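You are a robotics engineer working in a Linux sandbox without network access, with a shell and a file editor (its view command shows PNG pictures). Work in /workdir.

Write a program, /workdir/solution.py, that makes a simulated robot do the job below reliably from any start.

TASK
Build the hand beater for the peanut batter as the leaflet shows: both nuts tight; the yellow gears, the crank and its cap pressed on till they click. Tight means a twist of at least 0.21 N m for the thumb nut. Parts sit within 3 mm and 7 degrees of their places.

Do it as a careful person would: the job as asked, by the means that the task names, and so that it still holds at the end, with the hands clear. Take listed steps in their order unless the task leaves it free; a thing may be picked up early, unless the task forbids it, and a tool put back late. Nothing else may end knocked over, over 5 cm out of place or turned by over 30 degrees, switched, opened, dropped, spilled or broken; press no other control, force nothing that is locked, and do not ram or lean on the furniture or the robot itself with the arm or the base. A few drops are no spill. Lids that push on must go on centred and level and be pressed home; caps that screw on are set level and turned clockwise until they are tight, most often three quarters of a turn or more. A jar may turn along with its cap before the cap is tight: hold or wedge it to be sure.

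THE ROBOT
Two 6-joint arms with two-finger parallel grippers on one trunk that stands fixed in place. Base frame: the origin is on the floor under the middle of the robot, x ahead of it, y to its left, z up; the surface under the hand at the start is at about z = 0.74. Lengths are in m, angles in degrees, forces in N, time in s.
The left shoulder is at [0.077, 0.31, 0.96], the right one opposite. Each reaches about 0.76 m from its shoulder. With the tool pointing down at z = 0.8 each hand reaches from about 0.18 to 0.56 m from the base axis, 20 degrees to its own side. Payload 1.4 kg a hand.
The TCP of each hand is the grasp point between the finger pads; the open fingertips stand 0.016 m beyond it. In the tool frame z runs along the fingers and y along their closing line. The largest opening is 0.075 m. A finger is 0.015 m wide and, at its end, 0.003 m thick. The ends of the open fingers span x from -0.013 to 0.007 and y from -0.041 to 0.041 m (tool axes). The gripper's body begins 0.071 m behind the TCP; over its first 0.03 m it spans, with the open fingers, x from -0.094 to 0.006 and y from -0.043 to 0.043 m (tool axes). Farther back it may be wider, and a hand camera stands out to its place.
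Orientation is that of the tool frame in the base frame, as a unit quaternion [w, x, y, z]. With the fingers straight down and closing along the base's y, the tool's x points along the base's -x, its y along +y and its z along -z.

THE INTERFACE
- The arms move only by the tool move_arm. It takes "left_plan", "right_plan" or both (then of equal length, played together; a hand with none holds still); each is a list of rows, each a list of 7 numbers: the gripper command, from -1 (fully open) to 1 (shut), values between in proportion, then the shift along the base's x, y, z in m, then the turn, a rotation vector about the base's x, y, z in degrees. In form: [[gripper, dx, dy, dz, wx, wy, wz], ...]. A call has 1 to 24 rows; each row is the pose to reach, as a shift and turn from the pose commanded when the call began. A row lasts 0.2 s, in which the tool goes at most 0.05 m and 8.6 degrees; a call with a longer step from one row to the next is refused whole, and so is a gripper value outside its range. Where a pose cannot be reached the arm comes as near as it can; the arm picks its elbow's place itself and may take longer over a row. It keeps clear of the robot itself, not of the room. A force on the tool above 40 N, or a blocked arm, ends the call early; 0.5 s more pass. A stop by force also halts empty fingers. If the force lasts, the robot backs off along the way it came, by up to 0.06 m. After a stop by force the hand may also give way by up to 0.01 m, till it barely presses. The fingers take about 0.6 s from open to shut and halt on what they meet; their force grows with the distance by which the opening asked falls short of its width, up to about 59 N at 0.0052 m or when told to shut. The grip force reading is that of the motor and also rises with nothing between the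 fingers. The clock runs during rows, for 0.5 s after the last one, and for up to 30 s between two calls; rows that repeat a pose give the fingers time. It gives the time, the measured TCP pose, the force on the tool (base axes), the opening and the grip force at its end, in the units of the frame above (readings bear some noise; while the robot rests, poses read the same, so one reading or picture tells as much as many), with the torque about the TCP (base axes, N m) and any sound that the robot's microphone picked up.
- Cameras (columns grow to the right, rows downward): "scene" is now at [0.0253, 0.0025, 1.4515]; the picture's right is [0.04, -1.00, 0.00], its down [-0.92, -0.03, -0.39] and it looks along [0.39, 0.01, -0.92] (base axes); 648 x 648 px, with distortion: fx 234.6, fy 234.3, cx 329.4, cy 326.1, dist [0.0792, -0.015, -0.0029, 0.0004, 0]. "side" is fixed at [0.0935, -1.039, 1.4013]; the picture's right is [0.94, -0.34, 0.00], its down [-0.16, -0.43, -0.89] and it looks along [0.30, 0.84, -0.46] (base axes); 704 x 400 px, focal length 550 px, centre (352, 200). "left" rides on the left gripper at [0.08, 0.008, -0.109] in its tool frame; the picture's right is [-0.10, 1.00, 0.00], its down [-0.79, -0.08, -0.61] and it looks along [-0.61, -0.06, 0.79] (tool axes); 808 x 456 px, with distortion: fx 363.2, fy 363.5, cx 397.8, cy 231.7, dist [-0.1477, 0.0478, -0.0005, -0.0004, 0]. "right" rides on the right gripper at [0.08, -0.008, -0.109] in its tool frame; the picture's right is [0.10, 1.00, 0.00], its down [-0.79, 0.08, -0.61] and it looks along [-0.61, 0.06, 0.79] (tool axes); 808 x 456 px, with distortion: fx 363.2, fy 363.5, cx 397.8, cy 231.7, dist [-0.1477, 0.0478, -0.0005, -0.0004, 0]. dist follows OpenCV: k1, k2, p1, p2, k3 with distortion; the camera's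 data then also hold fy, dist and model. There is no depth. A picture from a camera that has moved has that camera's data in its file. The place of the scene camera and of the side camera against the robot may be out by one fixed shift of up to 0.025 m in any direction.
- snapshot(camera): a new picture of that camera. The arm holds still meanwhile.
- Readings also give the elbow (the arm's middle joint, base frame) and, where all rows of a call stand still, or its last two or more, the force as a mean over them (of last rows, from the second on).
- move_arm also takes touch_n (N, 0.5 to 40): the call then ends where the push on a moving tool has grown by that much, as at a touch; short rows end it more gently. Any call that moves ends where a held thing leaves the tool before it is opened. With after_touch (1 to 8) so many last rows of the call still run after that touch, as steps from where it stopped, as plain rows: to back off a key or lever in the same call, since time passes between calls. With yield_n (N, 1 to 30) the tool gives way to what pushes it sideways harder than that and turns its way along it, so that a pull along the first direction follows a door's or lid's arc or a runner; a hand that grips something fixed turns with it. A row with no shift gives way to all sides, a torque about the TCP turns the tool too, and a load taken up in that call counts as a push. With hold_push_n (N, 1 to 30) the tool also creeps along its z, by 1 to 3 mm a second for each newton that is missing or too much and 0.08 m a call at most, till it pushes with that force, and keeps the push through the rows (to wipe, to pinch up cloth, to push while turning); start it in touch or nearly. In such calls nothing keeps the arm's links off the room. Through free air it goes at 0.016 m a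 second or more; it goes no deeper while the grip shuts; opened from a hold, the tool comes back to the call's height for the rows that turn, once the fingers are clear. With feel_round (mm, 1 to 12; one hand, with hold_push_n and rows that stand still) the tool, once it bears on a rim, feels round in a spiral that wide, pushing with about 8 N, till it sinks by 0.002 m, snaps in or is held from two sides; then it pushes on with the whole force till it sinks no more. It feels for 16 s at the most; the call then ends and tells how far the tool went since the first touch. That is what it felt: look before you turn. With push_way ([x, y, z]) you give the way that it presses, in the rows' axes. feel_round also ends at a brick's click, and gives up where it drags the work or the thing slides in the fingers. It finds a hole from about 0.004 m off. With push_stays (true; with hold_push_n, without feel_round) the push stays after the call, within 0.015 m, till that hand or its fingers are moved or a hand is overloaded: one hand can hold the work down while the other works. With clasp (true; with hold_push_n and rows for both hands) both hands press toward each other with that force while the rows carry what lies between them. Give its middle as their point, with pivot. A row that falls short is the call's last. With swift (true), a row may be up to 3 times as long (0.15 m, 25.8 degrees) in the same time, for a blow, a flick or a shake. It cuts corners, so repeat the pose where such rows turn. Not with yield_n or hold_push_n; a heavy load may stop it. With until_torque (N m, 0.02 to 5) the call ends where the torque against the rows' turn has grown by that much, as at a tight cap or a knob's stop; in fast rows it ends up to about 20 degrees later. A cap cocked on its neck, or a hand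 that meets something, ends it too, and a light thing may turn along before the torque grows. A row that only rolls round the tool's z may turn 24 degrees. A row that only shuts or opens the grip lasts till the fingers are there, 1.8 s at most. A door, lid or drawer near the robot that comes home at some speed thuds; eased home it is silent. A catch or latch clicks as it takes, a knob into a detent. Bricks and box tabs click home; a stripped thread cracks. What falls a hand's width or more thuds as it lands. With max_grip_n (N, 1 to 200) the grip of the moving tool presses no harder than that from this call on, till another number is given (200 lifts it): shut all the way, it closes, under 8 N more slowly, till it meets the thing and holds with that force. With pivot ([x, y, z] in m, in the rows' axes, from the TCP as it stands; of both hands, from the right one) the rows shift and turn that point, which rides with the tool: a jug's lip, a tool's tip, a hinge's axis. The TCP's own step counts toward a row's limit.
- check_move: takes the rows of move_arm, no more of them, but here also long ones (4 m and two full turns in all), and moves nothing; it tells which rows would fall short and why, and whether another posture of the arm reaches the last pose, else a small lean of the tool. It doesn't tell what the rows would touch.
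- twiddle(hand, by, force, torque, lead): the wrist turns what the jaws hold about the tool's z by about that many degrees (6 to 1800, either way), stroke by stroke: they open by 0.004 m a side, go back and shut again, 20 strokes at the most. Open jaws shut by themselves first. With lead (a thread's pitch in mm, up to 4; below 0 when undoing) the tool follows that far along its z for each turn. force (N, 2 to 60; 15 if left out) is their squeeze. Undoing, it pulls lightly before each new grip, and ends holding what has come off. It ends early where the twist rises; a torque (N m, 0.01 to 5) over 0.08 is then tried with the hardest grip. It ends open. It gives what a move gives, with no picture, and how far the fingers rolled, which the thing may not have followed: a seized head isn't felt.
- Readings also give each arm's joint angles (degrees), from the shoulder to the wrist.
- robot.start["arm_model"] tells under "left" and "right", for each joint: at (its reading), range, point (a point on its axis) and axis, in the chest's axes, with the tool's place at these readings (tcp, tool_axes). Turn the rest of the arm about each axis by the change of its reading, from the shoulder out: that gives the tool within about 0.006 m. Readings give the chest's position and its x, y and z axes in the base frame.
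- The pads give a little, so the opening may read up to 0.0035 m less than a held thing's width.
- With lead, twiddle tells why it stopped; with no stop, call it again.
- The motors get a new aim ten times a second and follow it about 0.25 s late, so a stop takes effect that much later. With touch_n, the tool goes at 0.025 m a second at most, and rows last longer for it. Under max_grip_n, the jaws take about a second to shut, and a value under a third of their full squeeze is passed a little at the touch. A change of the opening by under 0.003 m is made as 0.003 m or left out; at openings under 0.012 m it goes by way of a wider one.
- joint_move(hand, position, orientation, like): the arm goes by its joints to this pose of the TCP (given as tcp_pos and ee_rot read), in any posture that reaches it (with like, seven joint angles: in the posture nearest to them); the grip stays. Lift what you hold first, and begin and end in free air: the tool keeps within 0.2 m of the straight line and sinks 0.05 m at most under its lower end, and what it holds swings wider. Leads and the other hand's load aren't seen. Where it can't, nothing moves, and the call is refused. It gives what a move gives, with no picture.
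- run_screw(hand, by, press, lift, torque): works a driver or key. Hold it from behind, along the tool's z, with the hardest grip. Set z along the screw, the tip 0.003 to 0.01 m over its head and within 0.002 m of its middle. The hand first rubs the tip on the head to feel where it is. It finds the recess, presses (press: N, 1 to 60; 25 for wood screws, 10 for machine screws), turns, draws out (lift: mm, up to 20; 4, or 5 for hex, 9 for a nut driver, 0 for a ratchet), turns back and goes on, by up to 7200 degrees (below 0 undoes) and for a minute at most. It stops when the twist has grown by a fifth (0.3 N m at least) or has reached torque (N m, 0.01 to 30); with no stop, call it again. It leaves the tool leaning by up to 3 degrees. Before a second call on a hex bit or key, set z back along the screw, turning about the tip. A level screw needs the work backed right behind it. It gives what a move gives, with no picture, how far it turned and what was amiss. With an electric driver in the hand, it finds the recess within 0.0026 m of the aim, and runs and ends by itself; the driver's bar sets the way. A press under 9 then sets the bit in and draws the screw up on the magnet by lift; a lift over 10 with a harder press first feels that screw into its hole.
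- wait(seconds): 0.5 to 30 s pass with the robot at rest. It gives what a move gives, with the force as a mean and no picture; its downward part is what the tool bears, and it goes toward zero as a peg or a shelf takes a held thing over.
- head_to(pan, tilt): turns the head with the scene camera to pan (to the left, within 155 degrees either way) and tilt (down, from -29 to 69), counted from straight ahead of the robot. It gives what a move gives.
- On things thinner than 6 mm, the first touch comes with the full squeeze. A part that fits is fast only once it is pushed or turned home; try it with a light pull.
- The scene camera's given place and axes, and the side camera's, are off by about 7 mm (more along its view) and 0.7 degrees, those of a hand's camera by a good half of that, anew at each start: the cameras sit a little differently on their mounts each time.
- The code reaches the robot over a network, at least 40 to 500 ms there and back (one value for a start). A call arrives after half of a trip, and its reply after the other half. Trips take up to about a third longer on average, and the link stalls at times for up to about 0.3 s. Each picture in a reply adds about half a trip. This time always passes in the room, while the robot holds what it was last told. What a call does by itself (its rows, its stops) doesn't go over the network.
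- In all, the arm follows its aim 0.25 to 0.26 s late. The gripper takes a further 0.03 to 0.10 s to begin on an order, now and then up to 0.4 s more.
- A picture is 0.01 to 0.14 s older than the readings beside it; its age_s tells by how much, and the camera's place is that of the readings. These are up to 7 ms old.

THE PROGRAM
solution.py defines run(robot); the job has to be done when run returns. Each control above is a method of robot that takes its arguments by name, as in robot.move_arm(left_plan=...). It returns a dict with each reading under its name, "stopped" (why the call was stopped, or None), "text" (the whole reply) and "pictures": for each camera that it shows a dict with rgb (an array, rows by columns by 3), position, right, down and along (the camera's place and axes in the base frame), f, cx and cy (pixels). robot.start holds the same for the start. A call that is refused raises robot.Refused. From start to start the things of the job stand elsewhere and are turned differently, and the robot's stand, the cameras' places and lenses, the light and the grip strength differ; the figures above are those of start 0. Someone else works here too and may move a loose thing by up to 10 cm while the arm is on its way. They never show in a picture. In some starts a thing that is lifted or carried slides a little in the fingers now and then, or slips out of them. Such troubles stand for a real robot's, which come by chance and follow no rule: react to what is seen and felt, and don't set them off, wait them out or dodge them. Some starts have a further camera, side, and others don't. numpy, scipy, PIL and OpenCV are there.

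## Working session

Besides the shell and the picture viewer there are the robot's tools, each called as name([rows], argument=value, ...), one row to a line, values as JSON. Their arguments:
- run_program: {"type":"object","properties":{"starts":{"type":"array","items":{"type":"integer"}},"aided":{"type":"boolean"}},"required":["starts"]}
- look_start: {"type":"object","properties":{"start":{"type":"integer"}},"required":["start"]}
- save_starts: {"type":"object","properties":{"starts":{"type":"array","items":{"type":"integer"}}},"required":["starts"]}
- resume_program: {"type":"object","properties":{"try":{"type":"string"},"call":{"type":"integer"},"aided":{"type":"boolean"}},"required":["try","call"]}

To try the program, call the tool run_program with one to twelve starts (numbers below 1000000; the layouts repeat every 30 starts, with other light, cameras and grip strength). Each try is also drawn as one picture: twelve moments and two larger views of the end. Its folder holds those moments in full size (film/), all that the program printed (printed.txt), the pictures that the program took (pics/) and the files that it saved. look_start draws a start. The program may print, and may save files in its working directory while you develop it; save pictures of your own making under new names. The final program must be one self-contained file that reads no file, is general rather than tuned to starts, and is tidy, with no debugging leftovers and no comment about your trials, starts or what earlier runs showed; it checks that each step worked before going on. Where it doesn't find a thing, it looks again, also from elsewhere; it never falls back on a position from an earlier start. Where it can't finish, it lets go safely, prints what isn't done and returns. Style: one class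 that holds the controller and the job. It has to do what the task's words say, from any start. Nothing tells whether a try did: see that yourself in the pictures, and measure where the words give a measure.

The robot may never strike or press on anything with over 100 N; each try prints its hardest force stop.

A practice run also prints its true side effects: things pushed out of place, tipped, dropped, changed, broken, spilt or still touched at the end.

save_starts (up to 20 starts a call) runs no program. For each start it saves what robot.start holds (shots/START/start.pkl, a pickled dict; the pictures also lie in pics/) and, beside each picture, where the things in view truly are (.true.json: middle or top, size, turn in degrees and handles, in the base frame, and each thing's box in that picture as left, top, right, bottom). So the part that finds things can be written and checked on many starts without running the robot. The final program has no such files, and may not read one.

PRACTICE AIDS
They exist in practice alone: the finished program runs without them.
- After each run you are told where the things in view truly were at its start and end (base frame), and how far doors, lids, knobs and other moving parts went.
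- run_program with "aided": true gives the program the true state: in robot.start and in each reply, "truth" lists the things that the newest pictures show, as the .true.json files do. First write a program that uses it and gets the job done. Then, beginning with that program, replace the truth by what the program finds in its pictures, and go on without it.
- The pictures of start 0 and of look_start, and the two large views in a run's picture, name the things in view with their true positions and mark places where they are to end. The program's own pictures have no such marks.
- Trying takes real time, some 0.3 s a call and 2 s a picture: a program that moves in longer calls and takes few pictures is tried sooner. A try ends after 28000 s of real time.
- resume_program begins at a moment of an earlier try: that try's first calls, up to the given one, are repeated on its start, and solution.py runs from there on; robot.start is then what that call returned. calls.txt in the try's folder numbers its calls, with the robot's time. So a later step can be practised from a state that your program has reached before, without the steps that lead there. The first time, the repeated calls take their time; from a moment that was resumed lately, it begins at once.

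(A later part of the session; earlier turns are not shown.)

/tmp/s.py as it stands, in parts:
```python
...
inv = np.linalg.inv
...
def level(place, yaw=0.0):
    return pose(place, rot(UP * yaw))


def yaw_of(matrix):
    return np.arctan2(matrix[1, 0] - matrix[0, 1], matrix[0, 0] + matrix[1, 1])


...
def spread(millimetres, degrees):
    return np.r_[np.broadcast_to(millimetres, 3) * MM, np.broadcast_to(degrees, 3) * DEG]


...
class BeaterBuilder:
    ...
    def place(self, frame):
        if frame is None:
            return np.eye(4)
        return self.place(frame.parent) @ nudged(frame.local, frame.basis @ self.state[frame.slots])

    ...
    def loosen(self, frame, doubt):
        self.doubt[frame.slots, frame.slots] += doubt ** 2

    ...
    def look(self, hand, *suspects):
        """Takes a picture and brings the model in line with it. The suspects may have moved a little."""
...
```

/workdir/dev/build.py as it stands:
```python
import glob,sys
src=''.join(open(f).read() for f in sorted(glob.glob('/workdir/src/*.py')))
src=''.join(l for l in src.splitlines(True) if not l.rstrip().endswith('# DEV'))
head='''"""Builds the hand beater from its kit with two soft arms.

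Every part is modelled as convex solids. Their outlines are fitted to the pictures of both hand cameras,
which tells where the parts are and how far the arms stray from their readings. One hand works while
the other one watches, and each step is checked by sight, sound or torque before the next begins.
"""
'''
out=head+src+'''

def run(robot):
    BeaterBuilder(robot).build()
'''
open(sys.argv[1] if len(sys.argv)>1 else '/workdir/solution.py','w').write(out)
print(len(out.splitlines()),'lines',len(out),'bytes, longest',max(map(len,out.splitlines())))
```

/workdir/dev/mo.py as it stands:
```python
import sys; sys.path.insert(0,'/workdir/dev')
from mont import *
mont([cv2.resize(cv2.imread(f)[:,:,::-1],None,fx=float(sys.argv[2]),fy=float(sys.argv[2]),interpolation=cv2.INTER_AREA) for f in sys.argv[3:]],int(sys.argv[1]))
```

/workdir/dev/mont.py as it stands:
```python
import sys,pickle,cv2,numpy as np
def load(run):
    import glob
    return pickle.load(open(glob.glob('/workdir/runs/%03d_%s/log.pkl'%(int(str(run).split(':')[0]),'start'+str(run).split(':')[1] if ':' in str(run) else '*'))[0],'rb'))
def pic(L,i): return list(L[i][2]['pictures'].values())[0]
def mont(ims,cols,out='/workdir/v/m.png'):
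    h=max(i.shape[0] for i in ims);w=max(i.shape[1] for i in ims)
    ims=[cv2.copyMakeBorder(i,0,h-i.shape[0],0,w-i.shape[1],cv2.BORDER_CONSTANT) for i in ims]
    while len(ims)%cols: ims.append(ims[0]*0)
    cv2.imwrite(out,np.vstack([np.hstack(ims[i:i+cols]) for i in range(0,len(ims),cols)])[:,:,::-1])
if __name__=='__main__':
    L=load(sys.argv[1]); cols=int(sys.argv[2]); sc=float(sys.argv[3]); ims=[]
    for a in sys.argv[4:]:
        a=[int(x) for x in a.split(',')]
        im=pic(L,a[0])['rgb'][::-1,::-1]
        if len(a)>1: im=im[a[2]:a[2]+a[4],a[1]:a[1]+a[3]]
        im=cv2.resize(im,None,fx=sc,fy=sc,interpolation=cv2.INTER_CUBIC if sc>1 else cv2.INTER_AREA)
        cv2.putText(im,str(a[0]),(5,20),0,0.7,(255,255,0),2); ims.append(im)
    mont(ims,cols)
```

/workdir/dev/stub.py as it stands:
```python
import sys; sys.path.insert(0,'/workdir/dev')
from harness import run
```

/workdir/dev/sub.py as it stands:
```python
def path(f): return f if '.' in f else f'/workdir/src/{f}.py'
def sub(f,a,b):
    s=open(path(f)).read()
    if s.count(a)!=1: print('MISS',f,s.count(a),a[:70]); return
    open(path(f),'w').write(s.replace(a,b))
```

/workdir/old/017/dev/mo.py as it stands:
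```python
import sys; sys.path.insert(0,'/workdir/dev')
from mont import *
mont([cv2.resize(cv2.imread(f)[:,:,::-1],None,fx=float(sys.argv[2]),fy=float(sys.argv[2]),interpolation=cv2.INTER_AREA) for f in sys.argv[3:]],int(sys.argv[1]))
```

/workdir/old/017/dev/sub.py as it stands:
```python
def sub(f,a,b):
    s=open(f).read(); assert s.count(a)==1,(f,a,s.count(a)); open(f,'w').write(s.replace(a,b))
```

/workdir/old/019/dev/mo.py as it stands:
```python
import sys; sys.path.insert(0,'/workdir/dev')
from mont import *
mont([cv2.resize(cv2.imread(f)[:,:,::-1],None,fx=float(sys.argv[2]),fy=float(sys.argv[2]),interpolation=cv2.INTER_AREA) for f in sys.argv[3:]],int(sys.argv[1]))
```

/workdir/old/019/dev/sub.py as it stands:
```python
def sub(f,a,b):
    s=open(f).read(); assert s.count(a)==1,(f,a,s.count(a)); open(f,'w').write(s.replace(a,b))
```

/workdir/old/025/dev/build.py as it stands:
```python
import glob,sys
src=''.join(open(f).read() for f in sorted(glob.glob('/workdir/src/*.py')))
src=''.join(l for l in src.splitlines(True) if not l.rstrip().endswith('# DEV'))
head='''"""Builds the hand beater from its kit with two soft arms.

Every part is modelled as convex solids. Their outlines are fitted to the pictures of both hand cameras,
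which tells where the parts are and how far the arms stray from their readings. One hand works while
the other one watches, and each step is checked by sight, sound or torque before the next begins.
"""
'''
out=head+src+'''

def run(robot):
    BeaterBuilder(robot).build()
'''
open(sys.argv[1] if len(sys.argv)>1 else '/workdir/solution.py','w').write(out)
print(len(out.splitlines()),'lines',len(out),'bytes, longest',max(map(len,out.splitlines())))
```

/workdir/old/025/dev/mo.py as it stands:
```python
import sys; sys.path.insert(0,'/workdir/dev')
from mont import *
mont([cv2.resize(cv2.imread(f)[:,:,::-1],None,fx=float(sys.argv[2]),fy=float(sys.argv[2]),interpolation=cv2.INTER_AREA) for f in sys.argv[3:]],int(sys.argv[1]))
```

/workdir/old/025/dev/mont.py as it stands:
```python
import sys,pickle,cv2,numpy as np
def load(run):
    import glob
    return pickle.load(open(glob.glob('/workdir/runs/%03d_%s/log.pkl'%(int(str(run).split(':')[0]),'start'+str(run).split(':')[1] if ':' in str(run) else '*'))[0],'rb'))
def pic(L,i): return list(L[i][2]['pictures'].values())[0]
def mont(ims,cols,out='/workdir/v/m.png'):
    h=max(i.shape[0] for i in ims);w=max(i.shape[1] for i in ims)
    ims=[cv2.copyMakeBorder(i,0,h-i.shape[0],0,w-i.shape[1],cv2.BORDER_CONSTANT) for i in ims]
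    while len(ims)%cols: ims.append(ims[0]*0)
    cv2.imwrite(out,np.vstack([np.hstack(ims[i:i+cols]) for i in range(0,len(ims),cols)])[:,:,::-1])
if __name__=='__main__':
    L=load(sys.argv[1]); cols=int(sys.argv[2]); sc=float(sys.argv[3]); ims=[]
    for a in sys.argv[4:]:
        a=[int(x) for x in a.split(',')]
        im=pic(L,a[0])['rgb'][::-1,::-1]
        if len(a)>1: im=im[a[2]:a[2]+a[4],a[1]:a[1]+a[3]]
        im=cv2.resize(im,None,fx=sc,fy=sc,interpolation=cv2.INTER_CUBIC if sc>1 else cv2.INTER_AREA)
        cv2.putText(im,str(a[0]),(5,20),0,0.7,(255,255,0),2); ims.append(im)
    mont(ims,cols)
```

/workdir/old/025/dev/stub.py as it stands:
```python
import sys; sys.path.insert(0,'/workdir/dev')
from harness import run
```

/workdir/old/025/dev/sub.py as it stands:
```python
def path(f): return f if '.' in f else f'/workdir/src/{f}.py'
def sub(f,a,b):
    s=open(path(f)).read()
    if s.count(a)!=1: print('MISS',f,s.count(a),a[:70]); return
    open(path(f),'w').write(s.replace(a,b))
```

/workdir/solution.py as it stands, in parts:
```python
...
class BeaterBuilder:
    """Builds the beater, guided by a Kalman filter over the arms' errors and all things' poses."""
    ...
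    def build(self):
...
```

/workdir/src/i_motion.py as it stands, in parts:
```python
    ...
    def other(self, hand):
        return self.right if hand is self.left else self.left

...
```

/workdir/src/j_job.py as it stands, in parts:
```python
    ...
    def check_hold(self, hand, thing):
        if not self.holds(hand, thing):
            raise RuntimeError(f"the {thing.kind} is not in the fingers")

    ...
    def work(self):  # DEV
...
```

View /workdir/v/m1.png

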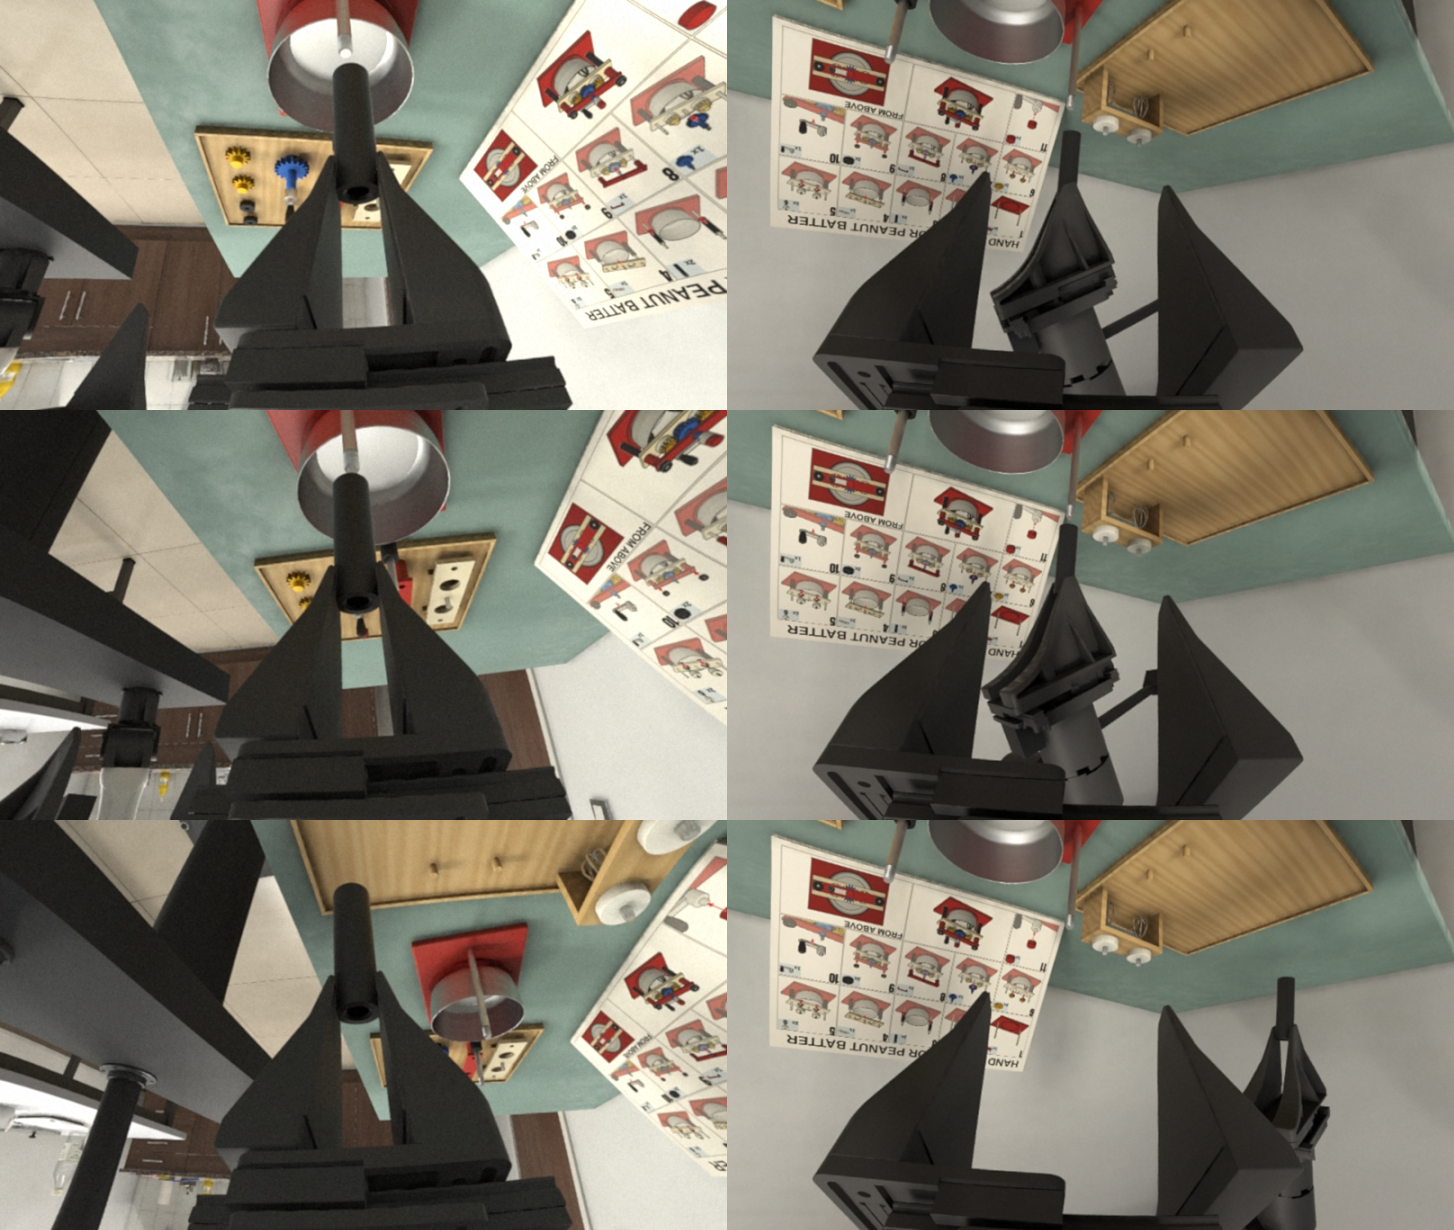

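View /workdir/v/m.png

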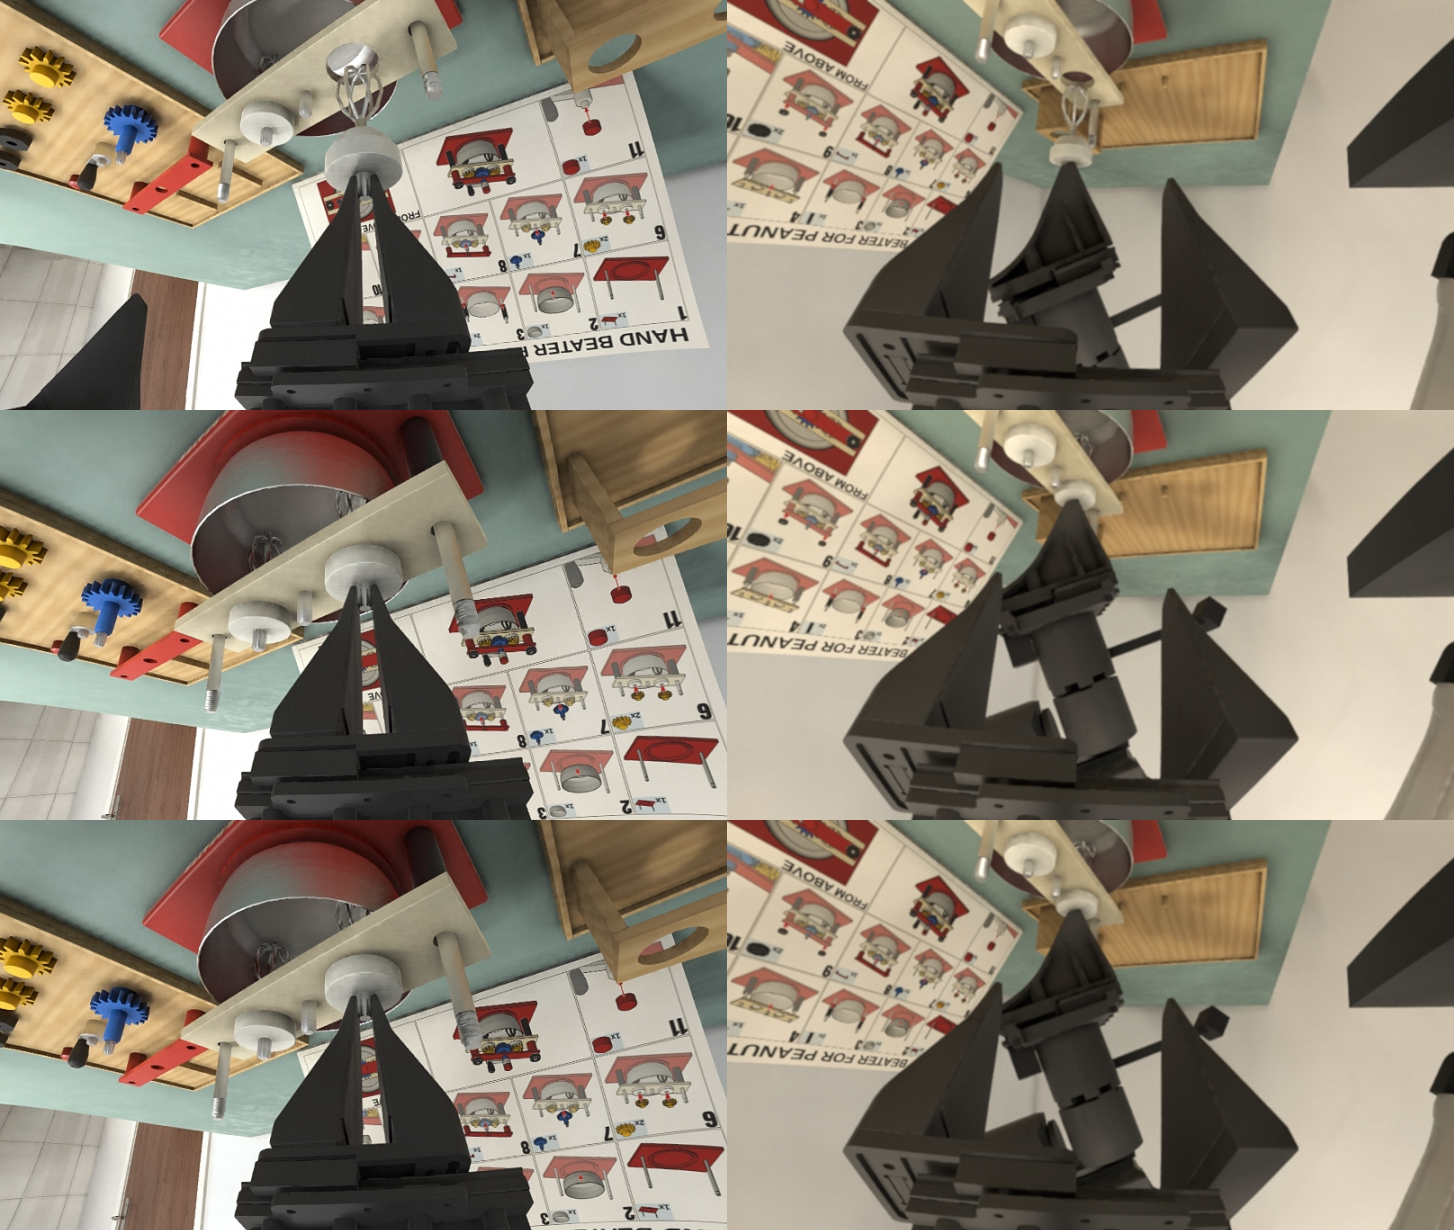

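```bash
cd /workdir; python - <<'E'
L=open(f'/workdir/runs/042_start423/calls.txt').read().splitlines()
print(''.join(('\n%d '%i if i%100==0 else '')+('S' if 'snapshot' in l else 'w' if 'wait' in l else 'm') for i,l in list(enumerate(L))[300:]))
E
cat > dev/exp.py <<'E'
from harness import *
BeaterBuilder.checkpoint=lambda B,tag:print(f'== CK {tag} call {B.robot.n} clock {B.robot.last["clock"]} pics {B.robot.npic}',flush=True)
def main(B): B.build() if B.robot.last["clock"]<1 else B.work()
E
cp dev/stub.py solution.py
```

```text
300 mmSSmmmmSSmSmSmmmSmmSmmSSmmSSmmmmSSmSmSmmmSmmSmmSSmSSmmmmmmmSSmmSmmSmmmmmmmmmmmmmmmmmmmmSmmmmmmmmmmm
400 mmmmmmmmmSmmmmmmmmmmmmmmmmmmmmSmmmmmmmmmmmmmSmmmmmmmSmmmmmmSmmmmmmmmSmSmSmmSmmSSmmSSmmmmSSmmSmmSmmmm
500 mmmmmmmmmmmmmmmmmSmmmmmmmmmmmmmmmmmmmmSmmmmmmmmmmmmmmmmmmmmSmmmmmmmmmmmSmmmmmmmSmSmmSmmSmmSSmSSmmmmm
600 mmmmSSmSmSmSmmSmmSSmSSmmmmmmmSSmm
```

run_program(starts=[420,423], aided=true)

```text
start 420: the program ran to its end; ended at 1100 s after 578 calls; force stops 0; side effects: none; picture: runs/043_start420/film.png
truly, at the start (base frame, m): beater stand middle [0.506, 0.018, 0.808], turned -82.0 degrees; beater bowl middle [0.412, 0.319, 0.778], turned -89.0 degrees; gear deck middle [0.608, -0.248, 0.771], turned -91.0 degrees; spacer sleeve middle [0.508, 0.215, 0.781], turned -89.0 degrees; beater whisk middle [0.598, 0.281, 0.795], turned -89.0 degrees; spacer sleeve middle [0.448, 0.215, 0.781], turned -89.0 degrees; beater whisk middle [0.598, 0.216, 0.795], turned -89.0 degrees; large gear middle [0.465, -0.181, 0.778], turned -91.0 degrees; gear bridge middle [0.533, -0.247, 0.767], turned -91.0 degrees; small gear middle [0.391, -0.171, 0.758], turned -91.0 degrees; thumb nut middle [0.389, -0.311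, 0.755], turned -91.0 degrees; small gear middle [0.39, -0.241, 0.758], turned -91.0 degrees; thumb nut middle [0.388, -0.37, 0.755], turned -91.0 degrees; beater crank middle [0.464, -0.29, 0.767], turned -91.0 degrees; hub cap middle [0.463, -0.371, 0.755], turned -91.0 degrees; gear tray middle [0.499, -0.267, 0.749], turned -91.0 degrees
truly, at the end (base frame, m): beater stand middle [0.505, 0.018, 0.808], turned -82.0 degrees; beater bowl middle [0.507, 0.019, 0.782], turned -135.0 degrees; gear deck middle [0.505, 0.018, 0.831], turned -82.0 degrees; spacer sleeve middle [0.494, 0.098, 0.785], turned -136.0 degrees; beater whisk middle [0.51, -0.019, 0.805], turned -117.0 degrees; spacer sleeve middle [0.516, -0.06, 0.785], turned -113.0 degrees; beater whisk middle [0.5, 0.055, 0.805], turned -88.0 degrees; large gear middle [0.505, 0.017, 0.857], turned -84.0 degrees; gear bridge middle [0.506, 0.018, 0.845], turned -82.0 degrees; small gear middle [0.51, -0.019, 0.846], turned -81.0 degrees; thumb nut middle [0.495, 0.098, 0.871], turned -71.0 degrees; small gear middle [0.5, 0.055, 0.846], turned -50.0 degrees; thumb nut middle [0.516, -0.061, 0.871], turned -43.0 degrees; beater crank middle [0.509, -0.006, 0.894], turned -82.0 degrees; hub cap middle [0.506, 0.017, 0.901], turned -31.0 degrees; whisk tray middle [0.487, 0.315, 0.778], turned -90.0 degrees
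real 1896 cpu 223 calls 578 pics 170

start 423: the program ran to its end; ended at 1423 s after 613 calls; force stops 0; side effects: none; picture: runs/043_start423/film.png
truly, at the start (base frame, m): beater stand middle [0.459, 0.072, 0.808], turned -91.0 degrees; beater bowl middle [0.376, 0.357, 0.778], turned -90.0 degrees; gear deck middle [0.56, -0.198, 0.771], turned -90.0 degrees; spacer sleeve middle [0.471, 0.253, 0.781], turned -90.0 degrees; beater whisk middle [0.561, 0.318, 0.795], turned -90.0 degrees; spacer sleeve middle [0.411, 0.252, 0.781], turned -90.0 degrees; beater whisk middle [0.561, 0.253, 0.795], turned -90.0 degrees; large gear middle [0.417, -0.134, 0.778], turned -90.0 degrees; gear bridge middle [0.485, -0.198, 0.767], turned -90.0 degrees; small gear middle [0.342, -0.124, 0.758], turned -90.0 degrees; thumb nut middle [0.343, -0.264, 0.755], turned -90.0 degrees; small gear middle [0.342, -0.194, 0.758], turned -90.0 degrees; thumb nut middle [0.343, -0.324, 0.755], turned -90.0 degrees; beater crank middle [0.418, -0.242, 0.767], turned -90.0 degrees; hub cap middle [0.418, -0.324, 0.755], turned -90.0 degrees; whisk tray middle [0.451, 0.353, 0.778], turned -90.0 degrees
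truly, at the end (base frame, m): beater stand middle [0.459, 0.071, 0.808], turned -91.0 degrees; beater bowl middle [0.46, 0.072, 0.782], turned -134.0 degrees; gear deck middle [0.458, 0.071, 0.831], turned -91.0 degrees; spacer sleeve middle [0.46, 0.152, 0.785], turned -165.0 degrees; beater whisk middle [0.46, 0.109, 0.805], turned -117.0 degrees; spacer sleeve middle [0.457, -0.008, 0.785], turned -163.0 degrees; beater whisk middle [0.457, 0.033, 0.805], turned -124.0 degrees; large gear middle [0.459, 0.071, 0.857], turned -71.0 degrees; gear bridge middle [0.459, 0.071, 0.845], turned -91.0 degrees; small gear middle [0.46, 0.109, 0.846], turned -61.0 degrees; thumb nut middle [0.458, -0.008, 0.871], turned -89.0 degrees; small gear middle [0.457, 0.033, 0.846], turned -61.0 degrees; thumb nut middle [0.46, 0.151, 0.871], turned -28.0 degrees; beater crank middle [0.458, 0.047, 0.894], turned -91.0 degrees; hub cap middle [0.459, 0.07, 0.901], turned -44.0 degrees; whisk tray middle [0.451, 0.353, 0.778], turned -90.0 degrees
real 2291 cpu 286 calls 613 pics 191
```

```bash
cd /workdir; cp old/042/solution.py solution.py; grep -H "Setback\|built\|Not done" runs/043_*/out.txt | cut -c6-120; for s in 420 423; do grep -B16 "does not get" runs/043_start$s/out.txt | cut -c1-330; done
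```

```text
043_start420/out.txt:The beater is built.
043_start423/out.txt:Setback: the bridge is not in the fingers
043_start423/out.txt:Setback: the nut is no longer where it was seen
043_start423/out.txt:The beater is built.
```

```bash
cd /workdir; ls runs/042_start423; sed -n 428,472p runs/042_start423/calls.txt | awk '{printf "%s:%.1f%s ", $1, $2-p, substr($4,1,1); p=$2}'; echo; sed -n 84,104p runs/042_start420/calls.txt | awk '{printf "%s:%.1f%s ", $1, $2-p, substr($4,1,1); p=$2}'; echo; python - <<'E'
import glob,os,json
for s,a,b in ((420,86,104),(423,405,470)):
    L=open(f'/workdir/runs/042_start{s}/calls.txt').read().splitlines()
    P=[p for p in sorted(glob.glob(f'/workdir/runs/042_start{s}/pics/*.png')) if '/000_' not in p]
    S=[i for i,l in enumerate(L) if 'snapshot' in l]
    for i,p in zip(S,P):
        if a<=i<=b: j=json.load(open(p[:-3]+'json')); print(i+1,os.path.basename(p),j['position'],j['along'])
E
grep -c "other arm" runs/04[013]_*/out.txt; sed -n '/plan sleeve/,/plan deck/p' runs/043_start420/out.txt | tail -42 | cut -c1-260
```

```text
calls.txt
film
film.png
pics
printed.txt
solution.py
428:946.4m 429:2.4m 430:3.9m 431:0.5s 432:3.9m 433:4.5m 434:1.5m 435:3.2m 436:1.6m 437:1.6m 438:1.3m 439:1.3m 440:1.3m 441:1.2m 442:1.4m 443:1.6m 444:2.8m 445:0.4s 446:4.0m 447:1.3m 448:1.3m 449:1.3m 450:1.4m 451:2.7m 452:1.3m 453:0.5s 454:3.9m 455:1.3m 456:1.5m 457:1.9m 458:1.3m 459:1.4m 460:0.4s 461:4.2m 462:1.3m 463:1.3m 464:1.6m 465:1.5m 466:1.3m 467:1.7m 468:4.1m 469:0.5s 470:2.7m 471:0.3s 472:2.7m 
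84:158.3m 85:1.6m 86:0.1s 87:3.2m 88:3.8m 89:0.1s 90:0.7s 91:4.1m 92:0.2s 93:0.8s 94:4.6m 95:1.2m 96:1.2m 97:1.0m 98:1.0m 99:1.0m 100:1.0m 101:1.6m 102:3.1m 103:0.1s 104:0.8s 
89 109_left.png [0.4655, 0.2111, 1.0355] [0.2143, -0.8853, -0.4126]
90 110_right.png [0.2432, -0.0476, 1.032] [0.8199, 0.5511, -0.1555]
92 113_left.png [0.5, 0.2094, 1.0221] [-0.0443, -0.9019, -0.4296]
93 114_right.png [0.2432, -0.0475, 1.0321] [0.8198, 0.5513, -0.1553]
103 125_left.png [0.4107, 0.4232, 1.0414] [-0.1197, -0.8476, -0.517]
104 126_right.png [0.2431, -0.0472, 1.0322] [0.8197, 0.5516, -0.155]
410 453_left.png [0.365, 0.0589, 0.9396] [0.6781, 0.6327, -0.3739]
431 475_left.png [0.3649, 0.059, 0.9394] [0.684, 0.627, -0.3729]
445 489_left.png [0.3484, 0.1968, 0.974] [0.868, -0.3916, -0.3051]
453 498_left.png [0.3645, 0.0589, 0.9385] [0.6813, 0.6345, -0.3648]
460 505_left.png [0.3295, 0.1522, 0.9381] [0.9348, -0.0324, -0.3537]
469 514_right.png [0.2208, -0.3378, 0.8804] [0.8867, 0.0993, -0.4515]
471 516_right.png [0.2218, -0.3369, 0.8481] [0.8867, 0.0988, -0.4516]
runs/040_start206/out.txt:0
runs/040_start208/out.txt:0
runs/040_start310/out.txt:0
runs/040_start312/out.txt:0
runs/040_start320/out.txt:0
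runs/040_start323/out.txt:0
runs/040_start324/out.txt:0
runs/040_start328/out.txt:0
runs/041_start210/out.txt:0
runs/041_start325/out.txt:0
runs/041_start326/out.txt:0
runs/041_start328/out.txt:0
runs/041_start331/out.txt:0
runs/041_start68/out.txt:0
runs/043_start420/out.txt:0
runs/043_start423/out.txt:0
== CK 12 call 68 clock 138.4 pics 28
   plan sleeve left 1.16 [ 25.   0. -15. -75.]
   #69 l 16r d[-1.8 284.4 -2.2 5.5 8.6 23.9] z874.6 F[0 -1 1] T[0.03 0.01 0.04] o36.2/0 lag[1.6 -0.9 3.2 0.1 -0.5 0.2] {'swift': False} 
   #70 fit left 0.57/0.57 sta55 bow64 sle51
  >70 confirm 0.44 true-est [-4.6 -2.6 -0.5] yaw -90.0/-98 tilt 0 z [8 74] 
   #71 l 5r d[-1.5 0.6 -31.7 0.0 0.3 -0.3] z842.7 F[-0 1 1] T[0.00 0.02 0.03] o36.2/0 lag[1.1 0.0 3.0 0.2 -0.3 0.3] {'swift': False} 
   #72 fit left 0.54/0.55 sta52 bow60 sle55
  >72 confirm 0.52 true-est [-4.8 -2.5 -0.4] yaw -90.0/-94 tilt 0 z [8 74] 
   #73 l 5r d[-0.4 -0.2 -17.1 -0.1 0.1 -0.0] z825.6 F[-2 -1 0] T[0.01 0.03 0.02] o36.2/0 lag[1.7 -0.3 3.1 0.3 -0.4 0.2] {'swift': False} 
   #74 l 2r d[-0.6 -0.4 -0.6 -0.0 0.1 -0.1] z824.4 F[1 -1 1] T[0.01 0.06 0.03] o36.2/0 lag[1.3 0.2 2.5 0.3 -0.5 0.3] {'swift': False} 
   #75 fit left 0.54/0.55 sta53 bow59 sle55
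  >75 confirm 0.53 true-est [-4.9 -2.3 -0.4] yaw -90.0/-97 tilt 0 z [8 74] 
   #76 l 2r d[0.0 0.0 0.0 0.0 0.0 0.0] z823.8 F[-2 -0 -0] T[-0.01 -0.02 0.02] o16.3/59 lag[0.7 0.1 1.9 0.3 -0.3 0.0]  
   #77 l 5r d[-0.5 0.3 24.8 -0.0 -0.0 -0.2] z841.1 F[-1 0 -1] T[0.02 -0.04 -0.01] o16.3/59 lag[-1.8 0.4 -5.6 0.5 0.7 0.2] {'swift': False} 
   #78 fit left 0.57/0.57 sta54 bow60 sle59 sle52
  >78 held sleeve [-1.2 -0.3 -0.3 0.3 -0.2 0.0] true-est [-5.5 -2.1 -0.4] yaw -89.0/-98 tilt 1 z [25 91] 
   watch 30 0.33
   #79 r 11r d[-46.4 192.2 1.9 1.2 0.2 -15.6] z1004.7 F[-1 -2 -2] T[-0.01 -0.04 0.05] o74.9/0 lag[0.4 -0.4 1.2 0.1 -0.2 0.3] {'swift': False} 
   #80 l 17r d[-8.5 -120.0 128.4 4.8 -1.9 -59.7] z977.6 F[9 -2 5] T[0.09 0.05 0.07] o16.3/59 lag[0.7 2.3 2.5 -0.2 -0.5 0.4] {'swift': False} 
   #81 fit left 0.58/0.58 sta68 bow69 sle40
  > shifted sleeve 0.41 0.49 [-0.3   0.05  3.08  0.18  5.06  0.85]
   #82 fit right 0.59/0.59 sta57 bow76 sle60 sle42
  > shifted sleeve 0.61 0.7 [ 0.4   2.01 -0.08  2.14 -2.46  2.51]
  >82 off sleeve [3.4 4.2 149.9 -0.7 0.4 -8.9] true-est [-9.0 -3.0 0.4] yaw -148.0/-166 tilt 1 z [163 229] 
   #83 l 9r d[-4.3 -5.4 -13.0 -0.5 -0.3 9.0] z958.2 F[-5 3 -4] T[-0.11 -0.13 -0.11] o16.3/59 lag[-0.5 0.2 -3.9 0.3 0.6 -0.2] {'swift': False} 
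   #84 l 2r d[0.2 0.2 1.7 -0.1 -0.3 0.2] z959.3 F[2 -0 -0] T[-0.04 0.02 0.00] o16.3/59 lag[-0.4 0.4 -4.6 0.1 0.4 -0.0] {'swift': False} 
   #85 fit left 0.57/0.57 sta59 bow63 sle39 sle50
   #86 fit right 0.61/0.61 sta57 bow76 sle61 sle71
  >86 off sleeve [-2.0 -2.4 131.4 -0.1 -0.5 -3.5] true-est [-5.9 -2.1 -0.1] yaw -139.0/-161 tilt 1 z [144 210] 
   #87 l 4r d[2.2 2.3 -3.2 -0.4 0.9 3.4] z959.2 F[-4 2 -2] T[-0.06 -0.04 -0.03] o16.3/59 lag[-0.7 -0.2 -1.4 0.1 0.1 -0.2] {'swift': False} 
   #88 l 2r d[0.8 1.4 -0.5 0.0 0.0 0.2] z959.4 F[1 0 0] T[0.00 0.04 0.02] o16.3/59 lag[-1.0 -0.5 -0.8 0.1 0.0 -0.3] {'swift': False} 
   #89 l 9r d[-6.1 4.0 -19.4 1.3 2.4 0.3] z945.6 F[-1 0 -0] T[-0.04 -0.08 -0.02] o16.3/59 lag[5.1 -3.9 4.9 -0.8 -1.9 -0.5] {'swift': False} 
  >89 entry sleeve [-1.0 0.3 117.7 0.3 0.3 -0.1] 
   #90 l 24r d[5.7 -3.6 -98.1 -1.0 -1.9 -0.1] z846.0 F[-0 0 0] T[0.02 0.03 0.01] o16.1/59 lag[0.3 -1.1 3.4 0.1 0.0 -0.2] {'swift': False} 
   #91 l 7r d[-4.4 2.2 -21.2 0.5 1.0 0.1] z826.1 F[1 0 2] T[0.00 0.03 -0.02] o16.1/59 lag[3.8 -2.7 4.7 -0.4 -1.0 -0.2] {'swift': False} 
  >91 down sleeve [-1.2 0.5 -1.4 0.2 0.2 0.1] 
   #92 l 9r d[4.5 -2.6 46.4 -0.5 -1.2 -0.0] z862.1 F[0 -0 -0] T[-0.04 -0.04 -0.02] o28.1/0 lag[-0.8 -0.3 -5.7 0.3 0.5 -0.4] {'swift': False} 
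   #93 fit left 0.55/0.56 sta56 bow63 sle42
   #94 fit right 0.62/0.61 sta64 bow75 sle58 sle54
  >94 free 0.54 sleeve [-0.2 0.7 -0.7 -0.1 -0.2 1.0] true-est [-5.8 -2.2 -0.0] yaw -136.0/-156 tilt 0 z [12 78] 
== CK 11 call 94 clock 182.9 pics 38
   plan deck right 1.44 [30.  0. 15. 23.]
```

```bash
cd /workdir; cat > solution.py <<'E'
def run(robot):
    print({k:v for k,v in robot.start.items() if k.startswith('left') or k in('stopped','clock')})
    print(robot.start['text'][:100])
    for c in ('left','right','scene'): r=robot.snapshot(camera=c)
    print([(t['name'],t['centre'],t['yaw']) for t in r['truth'] if 'nut' in t['name']])
E
```

```text
(no output)
```

resume_program(try="042_start423", call=442, aided=true)

```text
start 423: the program ran to its end; ended at 978 s after 3 calls; force stops 0; side effects: beat nut0 is still touched; picture: runs/044_start423/film.png
truly, at the start (base frame, m): beater stand middle [0.459, 0.072, 0.808], turned -91.0 degrees; beater bowl middle [0.376, 0.357, 0.778], turned -90.0 degrees; gear deck middle [0.56, -0.198, 0.771], turned -90.0 degrees; spacer sleeve middle [0.471, 0.253, 0.781], turned -90.0 degrees; beater whisk middle [0.561, 0.318, 0.795], turned -90.0 degrees; spacer sleeve middle [0.411, 0.252, 0.781], turned -90.0 degrees; beater whisk middle [0.561, 0.253, 0.795], turned -90.0 degrees; large gear middle [0.417, -0.134, 0.778], turned -90.0 degrees; gear bridge middle [0.485, -0.198, 0.767], turned -90.0 degrees; small gear middle [0.342, -0.124, 0.758], turned -90.0 degrees; thumb nut middle [0.343, -0.264, 0.755], turned -90.0 degrees; small gear middle [0.342, -0.194, 0.758], turned -90.0 degrees; thumb nut middle [0.343, -0.324, 0.755], turned -90.0 degrees; beater crank middle [0.418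, -0.242, 0.767], turned -90.0 degrees; hub cap middle [0.418, -0.324, 0.755], turned -90.0 degrees; whisk tray middle [0.451, 0.353, 0.778], turned -90.0 degrees
truly, at the end (base frame, m): beater stand middle [0.459, 0.072, 0.808], turned -91.0 degrees; beater bowl middle [0.459, 0.072, 0.782], turned -132.0 degrees; gear deck middle [0.459, 0.071, 0.831], turned -91.0 degrees; spacer sleeve middle [0.46, 0.152, 0.785], turned -165.0 degrees; beater whisk middle [0.459, 0.033, 0.805], turned -120.0 degrees; spacer sleeve middle [0.458, -0.008, 0.785], turned -165.0 degrees; beater whisk middle [0.459, 0.109, 0.805], turned -121.0 degrees; large gear middle [0.459, 0.071, 0.856], turned -70.0 degrees; gear bridge middle [0.46, 0.071, 0.845], turned -91.0 degrees; small gear middle [0.459, 0.109, 0.846], turned -62.0 degrees; thumb nut middle [0.46, 0.152, 0.871], turned -59.0 degrees; small gear middle [0.459, 0.033, 0.846], turned -61.0 degrees; thumb nut middle [0.343, -0.324, 0.755], turned -90.0 degrees; beater crank middle [0.418, -0.242, 0.767], turned -90.0 degrees; hub cap middle [0.418, -0.324, 0.755], turned -90.0 degrees; whisk tray middle [0.451, 0.352, 0.778], turned -90.0 degrees
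{'stopped': None, 'clock': 976.0, 'left_tcp_pos': [0.4615, 0.143, 0.8914], 'left_ee_rot': [0.286, -0.026, 0.958, -0.013], 'left_ft_force': [-1.3, 0.5, -0.5], 'left_ft_torque': [0.06, 0.0, 0.01], 'left_opening': 0.0396, 'left_finger_force': 0.4, 'left_joint angles': [23.8, 19.0, 0.0, 106.1, 23.7, 102.2, 23.5], 'left_elbow': [0.157, 0.2571, 1.2102], "left joints allow a turn about the tool's z of": [140.0, -90.0]}
clock: 976.0
left_tcp_pos: [0.4615, 0.143, 0.8914]
left_ee_rot: [0.286, -0.026, 0.958, -0.013]
left_
[('thumb nut', [0.46, 0.152, 0.871], -59.0), ('thumb nut', [0.343, -0.324, 0.755], -90.0)]
```

```bash
cd /workdir; cp old/042/solution.py solution.py; ls runs/044_start423/pics; python dev/mo.py 2 0.9 $(ls runs/044_start423/pics/*left.png | tail -1) $(ls runs/044_start423/pics/*right.png | tail -1) runs/042_start423/pics/{505_left,498_left}.png
```

```text
491_left.json
491_left.png
492_right.json
492_right.png
493_scene.json
493_scene.png
```

View /workdir/v/m.png

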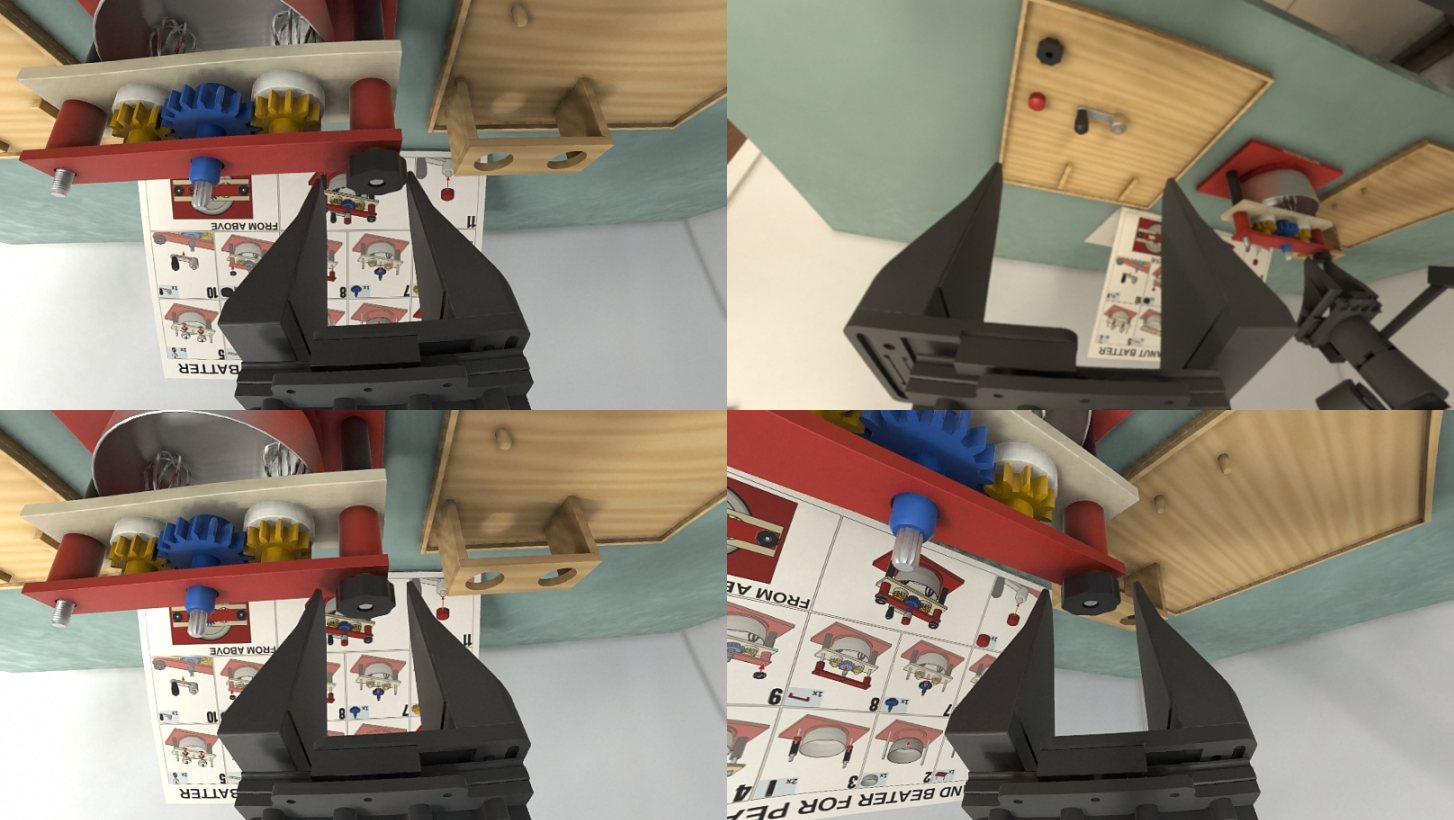

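```bash
cd /workdir; cat > solution.py <<'E'
def run(robot):
    print([k for k in robot.start if not k.startswith(('left_','right_'))])
    for d in [(0,0,0)]+[(0,.002,-.002)]*7+[(0,-.002,.002)]*7:
        r=robot.move_arm(left_plan=[[1-.04/.0375,*d,0,0,0]]*2)
        print(d[1],r['left_tcp_pos'],r['left_ft_force'],r['stopped'] or '')
E
```

```text
(no output)
```

resume_program(try="042_start423", call=442)

```text
start 423: the program ran to its end; ended at 996 s after 15 calls; force stops 0; side effects: beat nut0 is still touched; picture: runs/045_start423/film.png
truly, at the start (base frame, m): beater stand middle [0.459, 0.072, 0.808], turned -91.0 degrees; beater bowl middle [0.376, 0.357, 0.778], turned -90.0 degrees; gear deck middle [0.56, -0.198, 0.771], turned -90.0 degrees; spacer sleeve middle [0.471, 0.253, 0.781], turned -90.0 degrees; beater whisk middle [0.561, 0.318, 0.795], turned -90.0 degrees; spacer sleeve middle [0.411, 0.252, 0.781], turned -90.0 degrees; beater whisk middle [0.561, 0.253, 0.795], turned -90.0 degrees; large gear middle [0.417, -0.134, 0.778], turned -90.0 degrees; gear bridge middle [0.485, -0.198, 0.767], turned -90.0 degrees; small gear middle [0.342, -0.124, 0.758], turned -90.0 degrees; thumb nut middle [0.343, -0.264, 0.755], turned -90.0 degrees; small gear middle [0.342, -0.194, 0.758], turned -90.0 degrees; thumb nut middle [0.343, -0.324, 0.755], turned -90.0 degrees; beater crank middle [0.418, -0.242, 0.767], turned -90.0 degrees; hub cap middle [0.418, -0.324, 0.755], turned -90.0 degrees; whisk tray middle [0.451, 0.353, 0.778], turned -90.0 degrees
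truly, at the end (base frame, m): beater stand middle [0.459, 0.072, 0.808], turned -91.0 degrees; beater bowl middle [0.459, 0.072, 0.782], turned -132.0 degrees; gear deck middle [0.459, 0.071, 0.831], turned -91.0 degrees; spacer sleeve middle [0.46, 0.152, 0.785], turned -165.0 degrees; beater whisk middle [0.459, 0.033, 0.805], turned -120.0 degrees; spacer sleeve middle [0.458, -0.008, 0.785], turned -165.0 degrees; beater whisk middle [0.459, 0.109, 0.805], turned -121.0 degrees; large gear middle [0.459, 0.071, 0.856], turned -70.0 degrees; gear bridge middle [0.46, 0.071, 0.845], turned -91.0 degrees; small gear middle [0.459, 0.109, 0.846], turned -62.0 degrees; thumb nut middle [0.46, 0.152, 0.871], turned -59.0 degrees; small gear middle [0.459, 0.033, 0.846], turned -61.0 degrees; thumb nut middle [0.343, -0.324, 0.755], turned -90.0 degrees; beater crank middle [0.418, -0.242, 0.767], turned -90.0 degrees; hub cap middle [0.418, -0.324, 0.755], turned -90.0 degrees; whisk tray middle [0.451, 0.352, 0.778], turned -90.0 degrees
['stopped', 'text', 'clock', "left joints allow a turn about the tool's z of", 'chest position', 'chest axes', 'head pan, tilt', 'pictures', 'arm_model']
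0 [0.4615, 0.1427, 0.8913] [-1.0, 1.0, -0.9] 
0.002 [0.4629, 0.144, 0.8912] [-0.4, 0.1, 0.8] 
0.002 [0.4653, 0.144, 0.8907] [0.7, 0.1, 0.7] 
0.002 [0.4658, 0.145, 0.8884] [-0.6, -0.9, 0.4] 
0.002 [0.466, 0.147, 0.8865] [0.7, -1.1, 1.2] 
0.002 [0.4659, 0.1488, 0.8849] [-0.5, -1.4, 0.1] 
0.002 [0.4675, 0.1505, 0.8835] [-0.9, -0.4, 0.3] 
0.002 [0.4682, 0.1509, 0.8836] [1.4, -1.1, 1.5] 
-0.002 [0.4678, 0.1498, 0.8834] [-0.6, 0.3, 0.4] 
-0.002 [0.4666, 0.1491, 0.8837] [-1.5, 1.7, -1.6] 
-0.002 [0.4669, 0.1471, 0.8861] [-1.7, 0.2, -0.8] 
-0.002 [0.4673, 0.1456, 0.8879] [-0.9, 1.1, -0.6] 
-0.002 [0.4676, 0.143, 0.8904] [-1.6, 1.2, -0.5] 
-0.002 [0.4674, 0.1414, 0.8921] [-1.8, 0.6, -0.5] 
-0.002 [0.4672, 0.1408, 0.8931] [-1.5, 0.5, -1.4]
```

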